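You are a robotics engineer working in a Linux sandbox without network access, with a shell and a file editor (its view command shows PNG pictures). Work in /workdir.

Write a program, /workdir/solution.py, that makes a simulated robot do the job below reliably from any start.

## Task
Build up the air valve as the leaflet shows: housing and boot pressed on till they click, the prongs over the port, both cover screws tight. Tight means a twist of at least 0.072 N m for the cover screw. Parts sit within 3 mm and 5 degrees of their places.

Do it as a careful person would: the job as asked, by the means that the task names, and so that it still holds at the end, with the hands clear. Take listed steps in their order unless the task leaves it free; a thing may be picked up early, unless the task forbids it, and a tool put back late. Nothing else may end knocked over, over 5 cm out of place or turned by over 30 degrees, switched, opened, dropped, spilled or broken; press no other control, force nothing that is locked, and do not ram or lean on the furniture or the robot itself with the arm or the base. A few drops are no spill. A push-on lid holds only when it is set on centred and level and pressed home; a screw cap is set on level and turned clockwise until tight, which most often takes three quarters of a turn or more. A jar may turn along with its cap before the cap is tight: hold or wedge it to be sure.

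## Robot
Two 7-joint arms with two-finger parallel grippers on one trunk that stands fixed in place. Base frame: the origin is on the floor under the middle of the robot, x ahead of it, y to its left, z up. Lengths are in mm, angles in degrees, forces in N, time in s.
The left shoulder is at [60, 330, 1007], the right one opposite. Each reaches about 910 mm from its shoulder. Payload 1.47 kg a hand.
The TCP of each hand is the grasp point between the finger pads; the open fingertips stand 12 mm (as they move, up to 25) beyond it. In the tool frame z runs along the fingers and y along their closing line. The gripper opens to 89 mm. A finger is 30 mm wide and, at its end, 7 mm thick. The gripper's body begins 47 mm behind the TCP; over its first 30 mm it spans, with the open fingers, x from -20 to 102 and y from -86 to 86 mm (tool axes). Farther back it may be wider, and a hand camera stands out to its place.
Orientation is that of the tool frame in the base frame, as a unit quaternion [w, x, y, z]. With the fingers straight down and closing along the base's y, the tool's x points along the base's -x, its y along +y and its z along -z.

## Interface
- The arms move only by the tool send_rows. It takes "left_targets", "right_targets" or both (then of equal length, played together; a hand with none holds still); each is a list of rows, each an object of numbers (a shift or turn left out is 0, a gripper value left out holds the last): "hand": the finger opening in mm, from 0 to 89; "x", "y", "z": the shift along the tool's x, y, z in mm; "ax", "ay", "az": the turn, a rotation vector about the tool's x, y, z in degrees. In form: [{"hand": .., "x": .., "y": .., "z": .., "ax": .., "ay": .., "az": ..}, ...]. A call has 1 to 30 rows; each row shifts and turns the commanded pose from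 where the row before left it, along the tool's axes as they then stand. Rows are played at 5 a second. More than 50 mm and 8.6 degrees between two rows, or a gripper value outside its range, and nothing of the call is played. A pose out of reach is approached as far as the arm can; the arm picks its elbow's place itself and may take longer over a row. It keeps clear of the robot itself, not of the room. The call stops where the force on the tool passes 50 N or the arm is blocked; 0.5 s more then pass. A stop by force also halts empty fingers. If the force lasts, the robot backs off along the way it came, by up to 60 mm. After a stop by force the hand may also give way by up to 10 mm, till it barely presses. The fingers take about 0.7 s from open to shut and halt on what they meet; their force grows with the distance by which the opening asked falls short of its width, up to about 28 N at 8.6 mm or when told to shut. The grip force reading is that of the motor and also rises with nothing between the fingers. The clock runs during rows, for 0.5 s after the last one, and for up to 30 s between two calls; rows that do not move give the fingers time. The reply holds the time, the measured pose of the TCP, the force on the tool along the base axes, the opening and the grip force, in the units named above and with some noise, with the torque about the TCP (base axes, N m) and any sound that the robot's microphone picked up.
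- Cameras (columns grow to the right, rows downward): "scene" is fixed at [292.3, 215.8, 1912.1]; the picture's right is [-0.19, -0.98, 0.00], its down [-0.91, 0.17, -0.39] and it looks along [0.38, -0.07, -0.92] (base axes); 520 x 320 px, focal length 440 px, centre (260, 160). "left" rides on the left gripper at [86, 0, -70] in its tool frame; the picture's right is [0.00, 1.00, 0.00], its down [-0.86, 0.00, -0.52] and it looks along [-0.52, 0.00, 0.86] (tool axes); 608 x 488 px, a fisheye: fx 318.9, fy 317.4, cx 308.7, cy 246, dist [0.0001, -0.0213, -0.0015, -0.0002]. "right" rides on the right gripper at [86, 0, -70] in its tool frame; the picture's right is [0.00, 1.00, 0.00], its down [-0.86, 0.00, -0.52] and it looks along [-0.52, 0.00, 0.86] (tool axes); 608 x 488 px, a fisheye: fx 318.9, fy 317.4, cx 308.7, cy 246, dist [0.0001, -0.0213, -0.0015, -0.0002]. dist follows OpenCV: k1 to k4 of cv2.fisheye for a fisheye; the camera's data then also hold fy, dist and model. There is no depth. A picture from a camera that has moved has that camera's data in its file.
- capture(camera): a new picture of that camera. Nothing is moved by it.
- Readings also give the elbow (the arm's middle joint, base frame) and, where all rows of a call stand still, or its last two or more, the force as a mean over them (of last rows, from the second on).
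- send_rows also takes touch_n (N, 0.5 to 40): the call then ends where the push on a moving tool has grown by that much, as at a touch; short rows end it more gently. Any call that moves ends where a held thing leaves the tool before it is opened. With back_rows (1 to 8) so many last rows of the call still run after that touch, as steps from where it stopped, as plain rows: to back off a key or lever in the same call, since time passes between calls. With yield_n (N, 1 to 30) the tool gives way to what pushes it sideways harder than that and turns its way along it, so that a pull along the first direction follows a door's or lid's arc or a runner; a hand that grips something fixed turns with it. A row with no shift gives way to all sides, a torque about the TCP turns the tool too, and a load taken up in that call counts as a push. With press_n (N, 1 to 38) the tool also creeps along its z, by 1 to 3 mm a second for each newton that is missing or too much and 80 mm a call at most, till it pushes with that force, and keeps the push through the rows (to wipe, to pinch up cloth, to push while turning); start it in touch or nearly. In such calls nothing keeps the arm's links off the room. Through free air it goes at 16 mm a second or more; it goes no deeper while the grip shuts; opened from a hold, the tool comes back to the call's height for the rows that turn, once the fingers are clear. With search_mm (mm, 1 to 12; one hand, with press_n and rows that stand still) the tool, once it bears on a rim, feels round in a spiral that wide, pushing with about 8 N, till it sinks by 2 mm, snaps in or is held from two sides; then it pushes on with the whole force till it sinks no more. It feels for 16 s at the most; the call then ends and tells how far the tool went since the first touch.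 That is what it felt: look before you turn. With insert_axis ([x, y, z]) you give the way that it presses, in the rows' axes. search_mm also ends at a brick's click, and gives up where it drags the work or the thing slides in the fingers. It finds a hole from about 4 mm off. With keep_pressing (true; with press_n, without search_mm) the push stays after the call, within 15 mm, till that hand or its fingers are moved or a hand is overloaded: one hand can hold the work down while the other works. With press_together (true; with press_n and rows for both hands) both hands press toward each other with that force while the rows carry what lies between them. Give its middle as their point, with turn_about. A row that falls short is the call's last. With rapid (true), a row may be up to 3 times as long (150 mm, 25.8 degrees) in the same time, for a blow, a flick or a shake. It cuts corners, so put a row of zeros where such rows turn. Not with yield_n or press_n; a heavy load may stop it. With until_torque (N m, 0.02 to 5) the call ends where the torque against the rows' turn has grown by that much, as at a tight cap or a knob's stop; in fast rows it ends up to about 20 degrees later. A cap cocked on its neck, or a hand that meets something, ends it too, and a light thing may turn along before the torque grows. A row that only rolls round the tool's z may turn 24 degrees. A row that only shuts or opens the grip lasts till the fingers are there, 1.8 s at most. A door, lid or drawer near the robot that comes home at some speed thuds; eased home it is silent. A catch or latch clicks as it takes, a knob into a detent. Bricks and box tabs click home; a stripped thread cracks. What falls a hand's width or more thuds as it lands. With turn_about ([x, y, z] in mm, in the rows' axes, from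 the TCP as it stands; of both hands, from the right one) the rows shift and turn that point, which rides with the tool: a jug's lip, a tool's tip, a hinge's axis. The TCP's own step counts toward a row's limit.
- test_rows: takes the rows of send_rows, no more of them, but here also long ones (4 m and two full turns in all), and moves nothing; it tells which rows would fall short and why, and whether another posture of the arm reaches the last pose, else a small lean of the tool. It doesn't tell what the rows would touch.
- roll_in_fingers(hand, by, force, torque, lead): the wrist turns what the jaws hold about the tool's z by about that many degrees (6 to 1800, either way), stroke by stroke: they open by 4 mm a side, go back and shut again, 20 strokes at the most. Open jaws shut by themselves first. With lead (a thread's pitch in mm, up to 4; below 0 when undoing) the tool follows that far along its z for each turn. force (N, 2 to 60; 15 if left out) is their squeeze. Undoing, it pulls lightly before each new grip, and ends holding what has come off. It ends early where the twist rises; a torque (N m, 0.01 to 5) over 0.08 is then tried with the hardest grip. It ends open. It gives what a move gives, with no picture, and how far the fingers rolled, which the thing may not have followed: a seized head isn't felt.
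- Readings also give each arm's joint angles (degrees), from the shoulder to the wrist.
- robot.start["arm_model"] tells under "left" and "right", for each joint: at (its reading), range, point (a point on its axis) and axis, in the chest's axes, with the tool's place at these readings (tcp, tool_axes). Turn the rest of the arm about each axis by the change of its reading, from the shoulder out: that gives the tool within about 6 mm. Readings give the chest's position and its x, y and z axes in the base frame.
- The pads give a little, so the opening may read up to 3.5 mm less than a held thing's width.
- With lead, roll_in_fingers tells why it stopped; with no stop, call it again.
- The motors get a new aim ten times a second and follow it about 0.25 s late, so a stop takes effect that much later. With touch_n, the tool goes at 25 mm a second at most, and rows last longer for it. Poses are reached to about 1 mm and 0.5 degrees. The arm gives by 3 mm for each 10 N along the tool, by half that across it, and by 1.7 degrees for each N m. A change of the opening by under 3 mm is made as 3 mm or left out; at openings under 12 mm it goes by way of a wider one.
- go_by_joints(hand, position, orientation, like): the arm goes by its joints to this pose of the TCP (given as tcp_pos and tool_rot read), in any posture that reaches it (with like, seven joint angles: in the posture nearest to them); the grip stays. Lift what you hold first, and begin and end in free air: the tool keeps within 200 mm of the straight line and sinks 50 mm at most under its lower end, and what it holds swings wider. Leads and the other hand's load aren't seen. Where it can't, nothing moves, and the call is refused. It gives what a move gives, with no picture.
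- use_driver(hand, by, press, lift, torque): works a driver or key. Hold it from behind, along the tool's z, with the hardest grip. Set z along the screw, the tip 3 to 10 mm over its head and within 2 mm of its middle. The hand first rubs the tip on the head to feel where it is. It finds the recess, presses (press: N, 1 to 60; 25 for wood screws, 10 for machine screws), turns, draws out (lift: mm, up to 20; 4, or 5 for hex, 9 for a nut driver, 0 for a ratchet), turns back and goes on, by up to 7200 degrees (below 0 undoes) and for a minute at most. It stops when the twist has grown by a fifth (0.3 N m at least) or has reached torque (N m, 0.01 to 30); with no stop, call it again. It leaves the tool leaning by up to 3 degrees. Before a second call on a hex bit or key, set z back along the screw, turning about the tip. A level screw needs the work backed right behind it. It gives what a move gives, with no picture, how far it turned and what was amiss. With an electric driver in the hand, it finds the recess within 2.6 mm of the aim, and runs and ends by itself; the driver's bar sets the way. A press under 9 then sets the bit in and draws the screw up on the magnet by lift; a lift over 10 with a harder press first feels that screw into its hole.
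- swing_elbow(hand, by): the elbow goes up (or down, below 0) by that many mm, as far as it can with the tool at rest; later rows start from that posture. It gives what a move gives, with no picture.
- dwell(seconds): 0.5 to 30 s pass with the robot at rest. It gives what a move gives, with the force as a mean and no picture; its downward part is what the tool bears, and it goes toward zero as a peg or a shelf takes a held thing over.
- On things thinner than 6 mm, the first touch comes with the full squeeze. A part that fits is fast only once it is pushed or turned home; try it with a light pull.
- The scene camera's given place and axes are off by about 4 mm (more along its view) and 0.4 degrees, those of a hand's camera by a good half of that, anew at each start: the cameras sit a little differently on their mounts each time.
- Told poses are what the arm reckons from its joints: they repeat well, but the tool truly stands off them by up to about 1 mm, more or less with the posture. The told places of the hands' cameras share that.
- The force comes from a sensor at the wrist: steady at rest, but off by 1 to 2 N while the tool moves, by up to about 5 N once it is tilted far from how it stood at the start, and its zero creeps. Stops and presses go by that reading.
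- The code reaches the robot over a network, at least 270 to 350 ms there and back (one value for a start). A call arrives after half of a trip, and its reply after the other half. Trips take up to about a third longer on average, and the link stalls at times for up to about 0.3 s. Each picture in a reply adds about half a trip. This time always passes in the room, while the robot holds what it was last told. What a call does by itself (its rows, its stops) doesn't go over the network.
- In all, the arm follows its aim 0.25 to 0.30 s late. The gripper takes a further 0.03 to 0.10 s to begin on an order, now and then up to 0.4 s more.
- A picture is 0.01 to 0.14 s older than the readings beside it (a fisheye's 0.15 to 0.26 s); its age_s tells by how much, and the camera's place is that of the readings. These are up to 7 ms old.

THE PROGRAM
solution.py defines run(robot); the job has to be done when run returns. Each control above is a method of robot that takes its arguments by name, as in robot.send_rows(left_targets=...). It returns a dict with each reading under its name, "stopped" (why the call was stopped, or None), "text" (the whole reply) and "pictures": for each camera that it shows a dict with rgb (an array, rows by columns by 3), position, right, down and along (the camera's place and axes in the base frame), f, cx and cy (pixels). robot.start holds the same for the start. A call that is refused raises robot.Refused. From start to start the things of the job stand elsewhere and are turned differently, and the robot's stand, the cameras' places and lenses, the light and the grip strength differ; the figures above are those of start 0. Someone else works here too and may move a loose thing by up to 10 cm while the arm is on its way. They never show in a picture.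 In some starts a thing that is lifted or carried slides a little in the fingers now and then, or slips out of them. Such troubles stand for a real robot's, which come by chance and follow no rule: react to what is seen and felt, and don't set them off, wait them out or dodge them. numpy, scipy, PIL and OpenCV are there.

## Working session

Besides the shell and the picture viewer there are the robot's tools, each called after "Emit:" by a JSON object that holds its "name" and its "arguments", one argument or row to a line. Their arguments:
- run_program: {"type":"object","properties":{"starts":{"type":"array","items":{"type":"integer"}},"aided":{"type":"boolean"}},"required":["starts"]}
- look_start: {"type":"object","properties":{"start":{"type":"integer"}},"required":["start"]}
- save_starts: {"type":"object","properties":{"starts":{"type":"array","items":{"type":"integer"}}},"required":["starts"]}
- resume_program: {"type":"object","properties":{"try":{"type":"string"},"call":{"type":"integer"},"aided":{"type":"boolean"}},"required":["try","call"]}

Start 0 reads:
time_s: 0.0
left_tcp_pos: [390.9, 247.5, 1050.7]
left_tool_rot: [0.002, -0.001, 1.0, 0.0]
left_ft_force: [0.0, 0.0, 0.0]
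left_ft_torque: [0.0, 0.0, 0.0]
left_finger_gap: 88.9
left_grasp_force: 0.0
left_joint angles: [81.0, -46.0, -46.2, 126.7, -31.4, 89.0, -134.3]
left_elbow: [68.1, 519.0, 1236.9]
right_tcp_pos: [402.6, -537.5, 1067.1]
right_tool_rot: [0.001, 0.001, 1.0, -0.001]
right_ft_force: [0.0, 0.0, 0.0]
right_ft_torque: [0.0, 0.0, 0.0]
right_finger_gap: 88.9
right_grasp_force: 0.0
right_joint angles: [-49.7, -16.0, 15.9, 116.4, 4.4, 79.0, 144.9]
right_elbow: [49.9, -296.0, 1302.9]
chest position: [0.1, 0.1, 1007.0]
chest axes: [[1.0, 0.0, 0.0], [0.0, 1.0, 0.0], [0.0, 0.0, 1.0]]
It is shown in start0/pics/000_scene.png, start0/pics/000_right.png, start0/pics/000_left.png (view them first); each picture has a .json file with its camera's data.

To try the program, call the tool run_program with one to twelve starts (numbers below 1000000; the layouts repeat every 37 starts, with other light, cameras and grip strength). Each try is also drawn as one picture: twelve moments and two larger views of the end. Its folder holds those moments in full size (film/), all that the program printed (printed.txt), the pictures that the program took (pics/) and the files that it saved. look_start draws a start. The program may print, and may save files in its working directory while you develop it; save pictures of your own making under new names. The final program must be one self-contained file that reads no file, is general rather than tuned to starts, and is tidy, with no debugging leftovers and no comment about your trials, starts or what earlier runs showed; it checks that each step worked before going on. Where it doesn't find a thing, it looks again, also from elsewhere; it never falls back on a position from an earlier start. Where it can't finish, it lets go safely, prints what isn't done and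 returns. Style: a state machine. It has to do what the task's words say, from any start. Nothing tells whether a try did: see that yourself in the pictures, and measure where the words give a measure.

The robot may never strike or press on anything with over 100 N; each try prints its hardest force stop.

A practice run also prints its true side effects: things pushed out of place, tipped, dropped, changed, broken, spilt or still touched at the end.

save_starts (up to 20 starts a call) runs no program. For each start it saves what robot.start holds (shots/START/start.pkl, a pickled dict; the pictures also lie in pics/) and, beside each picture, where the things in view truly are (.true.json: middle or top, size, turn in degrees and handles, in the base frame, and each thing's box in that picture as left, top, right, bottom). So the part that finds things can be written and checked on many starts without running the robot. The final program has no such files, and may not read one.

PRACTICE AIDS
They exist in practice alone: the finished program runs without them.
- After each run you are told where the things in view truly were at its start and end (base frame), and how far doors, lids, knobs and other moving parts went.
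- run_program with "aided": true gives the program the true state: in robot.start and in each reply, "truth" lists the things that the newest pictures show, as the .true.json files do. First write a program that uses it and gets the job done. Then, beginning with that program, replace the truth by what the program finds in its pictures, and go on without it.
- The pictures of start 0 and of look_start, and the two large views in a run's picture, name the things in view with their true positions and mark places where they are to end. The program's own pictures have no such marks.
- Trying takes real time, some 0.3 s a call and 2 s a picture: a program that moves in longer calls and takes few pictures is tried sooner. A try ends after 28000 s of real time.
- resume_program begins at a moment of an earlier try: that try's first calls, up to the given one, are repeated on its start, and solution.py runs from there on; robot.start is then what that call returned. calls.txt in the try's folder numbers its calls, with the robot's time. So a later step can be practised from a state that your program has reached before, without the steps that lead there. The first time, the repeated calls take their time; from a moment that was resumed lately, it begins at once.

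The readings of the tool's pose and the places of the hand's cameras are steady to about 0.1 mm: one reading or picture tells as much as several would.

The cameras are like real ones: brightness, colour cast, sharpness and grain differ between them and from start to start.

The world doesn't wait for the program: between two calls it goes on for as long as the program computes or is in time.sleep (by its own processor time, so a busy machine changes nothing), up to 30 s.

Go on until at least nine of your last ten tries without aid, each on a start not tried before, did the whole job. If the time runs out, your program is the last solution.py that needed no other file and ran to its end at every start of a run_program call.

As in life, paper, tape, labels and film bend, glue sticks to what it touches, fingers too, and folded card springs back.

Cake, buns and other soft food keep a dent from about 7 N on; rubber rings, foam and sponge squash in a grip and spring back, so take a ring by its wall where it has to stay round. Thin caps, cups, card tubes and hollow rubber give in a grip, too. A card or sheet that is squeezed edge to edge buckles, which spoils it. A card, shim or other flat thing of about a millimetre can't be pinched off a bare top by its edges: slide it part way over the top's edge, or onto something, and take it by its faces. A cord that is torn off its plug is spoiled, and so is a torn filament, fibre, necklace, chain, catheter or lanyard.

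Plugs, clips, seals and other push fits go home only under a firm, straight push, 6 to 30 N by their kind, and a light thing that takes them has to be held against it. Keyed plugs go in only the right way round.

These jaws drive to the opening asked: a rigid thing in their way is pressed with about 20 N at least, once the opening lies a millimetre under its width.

```bash
cd /workdir; ls -laR . | head -50; cat start0/pics/*.json; nproc; free -g; python3 -c "import cv2, scipy, numpy, sys; print(cv2.__version__, scipy.__version__, numpy.__version__, sys.version)"; pip list 2>/dev/null
```

```text
.:
total 16
drwxr-xr-x  4 agent agent 4096 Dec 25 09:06 .
drwxr-xr-x 22 root  root  4096 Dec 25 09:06 ..
drwxr-xr-x  2 agent agent 4096 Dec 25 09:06 pics
drwxr-xr-x  3 agent agent 4096 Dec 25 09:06 start0

./pics:
total 8
drwxr-xr-x 2 agent agent 4096 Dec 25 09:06 .
drwxr-xr-x 4 agent agent 4096 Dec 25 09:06 ..

./start0:
total 12
drwxr-xr-x 3 agent agent 4096 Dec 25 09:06 .
drwxr-xr-x 4 agent agent 4096 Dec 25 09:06 ..
drwxr-xr-x 2 agent agent 4096 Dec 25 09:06 pics

./start0/pics:
total 1048
drwxr-xr-x 2 agent agent   4096 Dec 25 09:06 .
drwxr-xr-x 3 agent agent   4096 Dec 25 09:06 ..
-rw-r--r-- 1 agent agent    270 Jan  1  1970 000_left.json
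-rw-r--r-- 1 agent agent 368266 Jan  1  1970 000_left.png
-rw-r--r-- 1 agent agent    274 Jan  1  1970 000_right.json
-rw-r--r-- 1 agent agent 405902 Jan  1  1970 000_right.png
-rw-r--r-- 1 agent agent    196 Jan  1  1970 000_scene.json
-rw-r--r-- 1 agent agent 272570 Jan  1  1970 000_scene.png
{"position": [305.1, 247.6, 1120.4], "right": [-0.0014, 1.0, 0.0002], "down": [0.8553, 0.001, 0.5181], "along": [0.5181, 0.0009, -0.8553], "f": 318.9, "cx": 308.7, "cy": 246.0, "fy": 317.4, "dist": [0.0001, -0.0213, -0.0015, -0.0002], "model": "fisheye", "age_s": 0.255}{"position": [316.7, -537.4, 1136.4], "right": [0.0014, 1.0, -0.0022], "down": [0.8563, -0.0001, 0.5167], "along": [0.5167, -0.0025, -0.8561], "f": 318.9, "cx": 308.7, "cy": 246.0, "fy": 317.4, "dist": [0.0001, -0.0213, -0.0015, -0.0002], "model": "fisheye", "age_s": 0.242}{"position": [292.3, 215.8, 1912.1], "right": [-0.187, -0.9824, 0.0], "down": [-0.9054, 0.1724, -0.3879], "along": [0.3811, -0.0725, -0.9217], "f": 439.6, "cx": 260.0, "cy": 160.0, "age_s": 0.116}2
               total        used        free      shared  buff/cache   available
Mem:               3           0           3           0           0           3
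Swap:              0           0           0
4.12.0 1.16.1 2.3.5 3.13.15 (main, Aug  5 2026, 12:25:43) [GCC 15.3.0]
```

View /workdir/start0/pics/000_scene.png

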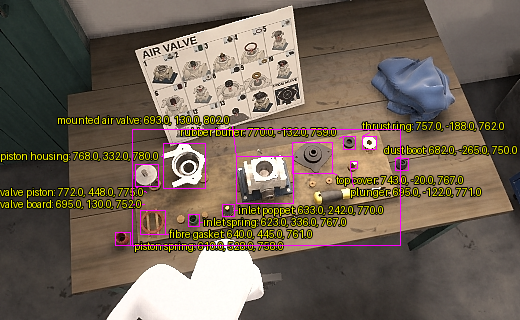

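View /workdir/start0/pics/000_right.png

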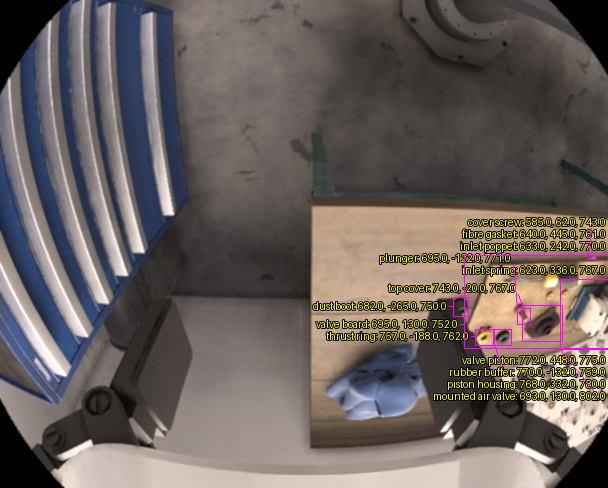

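View /workdir/start0/pics/000_left.png

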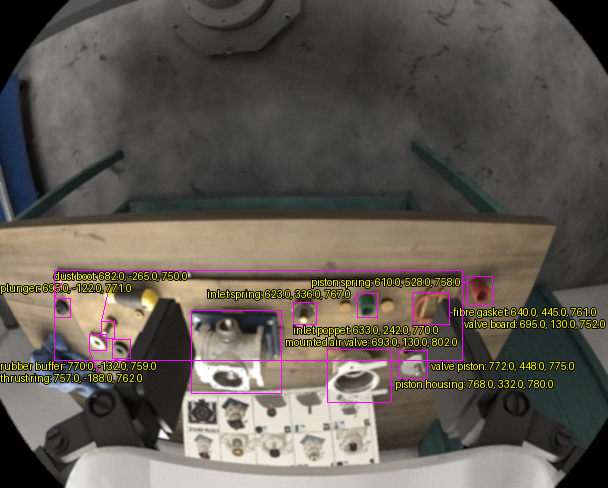

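Emit:
{"name": "save_starts", "arguments": {
  "starts": [0,1,2,3,4,5,6,7,8,9,10,11,12,13,14,15,16,17,18,19]
}}

```text
shots/0: start.pkl, pics/000_scene.true.json, pics/000_right.true.json, pics/000_left.true.json
shots/1: start.pkl, pics/000_scene.true.json, pics/000_right.true.json, pics/000_left.true.json
shots/2: start.pkl, pics/000_scene.true.json, pics/000_right.true.json, pics/000_left.true.json
shots/3: start.pkl, pics/000_scene.true.json, pics/000_right.true.json, pics/000_left.true.json
shots/4: start.pkl, pics/000_scene.true.json, pics/000_right.true.json, pics/000_left.true.json
shots/5: start.pkl, pics/000_scene.true.json, pics/000_right.true.json, pics/000_left.true.json
shots/6: start.pkl, pics/000_scene.true.json, pics/000_right.true.json, pics/000_left.true.json
shots/7: start.pkl, pics/000_scene.true.json, pics/000_right.true.json, pics/000_left.true.json
shots/8: start.pkl, pics/000_scene.true.json, pics/000_right.true.json, pics/000_left.true.json
shots/9: start.pkl, pics/000_scene.true.json, pics/000_right.true.json, pics/000_left.true.json
shots/10: start.pkl, pics/000_scene.true.json, pics/000_right.true.json, pics/000_left.true.json
shots/11: start.pkl, pics/000_scene.true.json, pics/000_right.true.json, pics/000_left.true.json
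shots/12: start.pkl, pics/000_scene.true.json, pics/000_right.true.json, pics/000_left.true.json
shots/13: start.pkl, pics/000_scene.true.json, pics/000_right.true.json, pics/000_left.true.json
shots/14: start.pkl, pics/000_scene.true.json, pics/000_right.true.json, pics/000_left.true.json
shots/15: start.pkl, pics/000_scene.true.json, pics/000_right.true.json, pics/000_left.true.json
shots/16: start.pkl, pics/000_scene.true.json, pics/000_right.true.json, pics/000_left.true.json
shots/17: start.pkl, pics/000_scene.true.json, pics/000_right.true.json, pics/000_left.true.json
shots/18: start.pkl, pics/000_scene.true.json, pics/000_right.true.json, pics/000_left.true.json
shots/19: start.pkl, pics/000_scene.true.json, pics/000_right.true.json, pics/000_left.true.json
```

Emit:
{"name": "look_start", "arguments": {
  "start": 1
}}

```text
time_s: 0.0
left_tcp_pos: [403.3, 225.7, 1069.3]
left_tool_rot: [-0.001, -0.001, 1.0, 0.001]
left_ft_force: [0.0, 0.0, 0.0]
left_ft_torque: [0.0, 0.0, 0.0]
left_finger_gap: 88.8
left_grasp_force: 0.2
left_joint angles: [77.4, -36.4, -44.1, 121.5, -24.4, 86.9, -138.9]
left_elbow: [64.0, 477.9, 1265.1]
right_tcp_pos: [438.1, -150.5, 1065.4]
right_tool_rot: [0.0, 0.001, 1.0, 0.001]
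right_ft_force: [0.0, 0.0, 0.0]
right_ft_torque: [0.0, 0.0, 0.0]
right_finger_gap: 88.8
right_grasp_force: 0.1
right_joint angles: [72.2, -16.2, -40.6, 113.1, -10.6, 79.5, -145.3]
right_elbow: [79.0, -382.0, 1299.1]
chest position: [-0.1, 0.1, 1006.9]
chest axes: [[1.0, 0.0, 0.0], [0.0, 1.0, 0.0], [0.0, 0.0, 1.0]]
pictures: runs/002_start1/pics/000_scene.png, runs/002_start1/pics/000_right.png, runs/002_start1/pics/000_left.png
```

```bash
cd /workdir; ls shots/0 shots/0/pics; python3 -m json.tool shots/0/pics/000_scene.true.json --compact; python3 - <<'E'
import pickle
d=pickle.load(open('shots/0/start.pkl','rb'))
for k,v in d.items():
    if k=='pictures':
        for c,p in v.items(): print(c,{a:(b.shape if a=='rgb' else b) for a,b in p.items()})
    else: print(k,repr(v))
E
```

```text
shots/0:
pics
start.pkl

shots/0/pics:
000_left.json
000_left.png
000_left.true.json
000_right.json
000_right.png
000_right.true.json
000_scene.json
000_scene.png
000_scene.true.json
{"time_s":0.0,"things":[{"name":"inlet spring","centre":[623.0,336.0,767.0],"size":[25.0,25.0,30.0],"yaw":-25.0,"tilt":0,"foot_top_z":[752.0,782.0],"box":[188,214,199,226]},{"name":"inlet poppet","centre":[633.0,242.0,770.0],"size":[33.0,33.0,37.0],"yaw":-90.0,"tilt":0,"foot_top_z":[752.0,789.0],"box":[222,204,234,216]},{"name":"fibre gasket","centre":[640.0,445.0,761.0],"size":[64.0,64.0,2.0],"yaw":-90.0,"tilt":0,"foot_top_z":[760.0,762.0],"box":[140,210,165,234]},{"name":"piston spring","centre":[610.0,528.0,758.0],"size":[30.0,30.0,35.0],"yaw":-177.0,"tilt":0,"foot_top_z":[740.0,775.0],"box":[115,232,130,245]},{"name":"valve piston","centre":[772.0,448.0,775.0],"size":[61.0,61.0,46.0],"yaw":74.0,"tilt":0,"foot_top_z":[752.0,798.0],"box":[135,164,158,186]},{"name":"rubber buffer","centre":[770.0,-132.0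,759.0],"size":[34.0,34.0,14.0],"yaw":149.0,"tilt":0,"foot_top_z":[752.0,766.0],"box":[343,136,355,149]},{"name":"thrust ring","centre":[757.0,-188.0,762.0],"size":[38.0,38.0,5.0],"yaw":-90.0,"tilt":0,"foot_top_z":[760.0,765.0],"box":[362,136,376,149]},{"name":"top cover","centre":[743.0,-20.0,767.0],"size":[114.0,89.0,31.0],"yaw":-90.0,"tilt":0,"foot_top_z":[752.0,783.0],"box":[292,142,332,173]},{"name":"plunger","centre":[695.0,-122.0,771.0],"size":[12.0,12.0,38.0],"yaw":-90.0,"tilt":0,"foot_top_z":[752.0,790.0],"box":[350,161,357,168]},{"name":"piston housing","centre":[768.0,332.0,780.0],"size":[128.0,104.0,56.0],"yaw":-169.0,"tilt":0,"foot_top_z":[752.0,808.0],"box":[163,143,205,188]},{"name":"cover screw","centre":[585.0,62.0,743.0],"size":[9.0,9.0,18.0],"yaw":-174.0,"tilt":80,"foot_top_z":[736.0,751.0]},{"name":"dust boot","centre":[682.0,-265.0,750.0],"size":[33.0,33.0,21.0],"yaw":76.0,"tilt":0,"foot_top_z":[740.0,761.0],"box":[395,158,408,170]},{"name":"mounted air valve","centre":[693.0,130.0,802.0],"size":[140.0,114.0,100.0],"yaw":-90.0,"tilt":0,"foot_top_z":[752.0,852.0],"box":[236,156,293,203]},{"name":"valve board","centre":[695.0,130.0,752.0],"size":[720.0,210.0,24.0],"yaw":-90.0,"tilt":0,"foot_top_z":[740.0,764.0],"box":[132,129,400,245]}]}
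stopped None
text 'time_s: 0.0\nleft_tcp_pos: [390.9, 247.5, 1050.7]\nleft_tool_rot: [0.002, -0.001, 1.0, 0.0]\nleft_ft_force: [0.0, 0.0, 0.0]\nleft_ft_torque: [0.0, 0.0, 0.0]\nleft_finger_gap: 88.9\nleft_grasp_force: 0.0\nleft_joint angles: [81.0, -46.0, -46.2, 126.7, -31.4, 89.0, -134.3]\nleft_elbow: [68.1, 519.0, 1236.9]\nright_tcp_pos: [402.6, -537.5, 1067.1]\nright_tool_rot: [0.001, 0.001, 1.0, -0.001]\nright_ft_force: [0.0, 0.0, 0.0]\nright_ft_torque: [0.0, 0.0, 0.0]\nright_finger_gap: 88.9\nright_grasp_force: 0.0\nright_joint angles: [-49.7, -16.0, 15.9, 116.4, 4.4, 79.0, 144.9]\nright_elbow: [49.9, -296.0, 1302.9]\nchest position: [0.1, 0.1, 1007.0]\nchest axes: [[1.0, 0.0, 0.0], [0.0, 1.0, 0.0], [0.0, 0.0, 1.0]]'
time_s 0.0
left_tcp_pos [390.9, 247.5, 1050.7]
left_tool_rot [0.002, -0.001, 1.0, 0.0]
left_ft_force [0.0, 0.0, 0.0]
left_ft_torque [0.0, 0.0, 0.0]
left_finger_gap 88.9
left_grasp_force 0.0
left_joint angles [81.0, -46.0, -46.2, 126.7, -31.4, 89.0, -134.3]
left_elbow [68.1, 519.0, 1236.9]
right_tcp_pos [402.6, -537.5, 1067.1]
right_tool_rot [0.001, 0.001, 1.0, -0.001]
right_ft_force [0.0, 0.0, 0.0]
right_ft_torque [0.0, 0.0, 0.0]
right_finger_gap 88.9
right_grasp_force 0.0
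right_joint angles [-49.7, -16.0, 15.9, 116.4, 4.4, 79.0, 144.9]
right_elbow [49.9, -296.0, 1302.9]
chest position [0.1, 0.1, 1007.0]
chest axes [[1.0, 0.0, 0.0], [0.0, 1.0, 0.0], [0.0, 0.0, 1.0]]
scene {'position': array([ 292.3,  215.8, 1912.1]), 'right': array([-0.187 , -0.9824,  0.    ]), 'down': array([-0.9054,  0.1724, -0.3879]), 'along': array([ 0.3811, -0.0725, -0.9217]), 'f': 439.6, 'cx': 260.0, 'cy': 160.0, 'age_s': 0.116, 'rgb': (320, 520, 3)}
right {'position': array([ 316.7, -537.4, 1136.4]), 'right': array([ 0.0014,  1.    , -0.0022]), 'down': array([ 8.563e-01, -1.000e-04,  5.167e-01]), 'along': array([ 0.5167, -0.0025, -0.8561]), 'f': 318.9, 'cx': 308.7, 'cy': 246.0, 'fy': 317.4, 'dist': array([ 0.0001, -0.0213, -0.0015, -0.0002]), 'model': 'fisheye', 'age_s': 0.242, 'rgb': (488, 608, 3)}
left {'position': array([ 305.1,  247.6, 1120.4]), 'right': array([-1.4e-03,  1.0e+00,  2.0e-04]), 'down': array([0.8553, 0.001 , 0.5181]), 'along': array([ 0.5181,  0.0009, -0.8553]), 'f': 318.9, 'cx': 308.7, 'cy': 246.0, 'fy': 317.4, 'dist': array([ 0.0001, -0.0213, -0.0015, -0.0002]), 'model': 'fisheye', 'age_s': 0.255, 'rgb': (488, 608, 3)}
arm_model {'left': {'at': [81.0, -46.02, -46.18, 126.72, -31.43, 89.02, -134.27], 'range': [[-175.0, 175.0], [-116.0, 118.0], [-175.0, 175.0], [-3.0, 181.0], [-175.0, 175.0], [-95.0, 178.0], [-175.0, 175.0]], 'point': [[60.0, 330.0, 0.0], [60.0, 330.0, 0.0], [27.0, 538.3, 203.4], [68.4, 519.3, 229.6], [337.2, 301.7, 290.4], [337.2, 301.7, 290.4], [390.6, 247.4, 193.5]], 'axis': [[0.0, 0.0, -1.0], [0.9877, 0.1565, 0.0], [0.1126, -0.7108, -0.6943], [0.6055, 0.6032, -0.5192], [-0.6988, 0.7151, 0.0158], [0.7152, 0.6989, 0.0026], [-0.0028, -0.0008, 1.0]], 'slides': [False, False, False, False, False, False, False], 'tcp': [391.0, 247.6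, 43.7], 'tool_axes': [[-1.0, -0.0012, -0.0028], [-0.0012, 1.0, 0.0008], [0.0028, 0.0008, -1.0]]}, 'right': {'at': [-49.7, -16.04, 15.93, 116.38, 4.4, 79.01, 144.92], 'range': [[-175.0, 175.0], [-116.0, 118.0], [-175.0, 175.0], [-3.0, 181.0], [-175.0, 175.0], [-95.0, 178.0], [-175.0, 175.0]], 'point': [[60.0, -330.0, 0.0], [60.0, -330.0, 0.0], [7.6, -268.3, 281.6], [50.0, -295.9, 295.5], [340.2, -493.3, 306.7], [340.2, -493.3, 306.7], [402.4, -537.2, 209.8]], 'axis': [[0.0, 0.0, 1.0], [0.7626, 0.6469, 0.0], [-0.1787, 0.2107, 0.9611], [0.5627, 0.8232, -0.0759], [0.8025, -0.5659, -0.1891], [0.5762, 0.8173, -0.0006], [0.0009, -0.0014, -1.0]], 'slides': [False, False, False, False, False, False, False], 'tcp': [402.6, -537.4, 60.0], 'tool_axes': [[-1.0, 0.0019, -0.0009], [0.0019, 1.0, -0.0014], [0.0009, -0.0014, -1.0]]}}
```

```bash
cd /workdir; mkdir -p v; python3 - <<'E'
import cv2,numpy as np
ims=[cv2.imread(f'shots/{i}/pics/000_scene.png') for i in range(12)]
cv2.imwrite('v/a.png',np.vstack([np.hstack(ims[i*3:i*3+3]) for i in range(4)]))
cv2.imwrite('v/b.png',cv2.resize(ims[0],None,fx=3,fy=3,interpolation=cv2.INTER_CUBIC))
E
```

```text
(no output)
```

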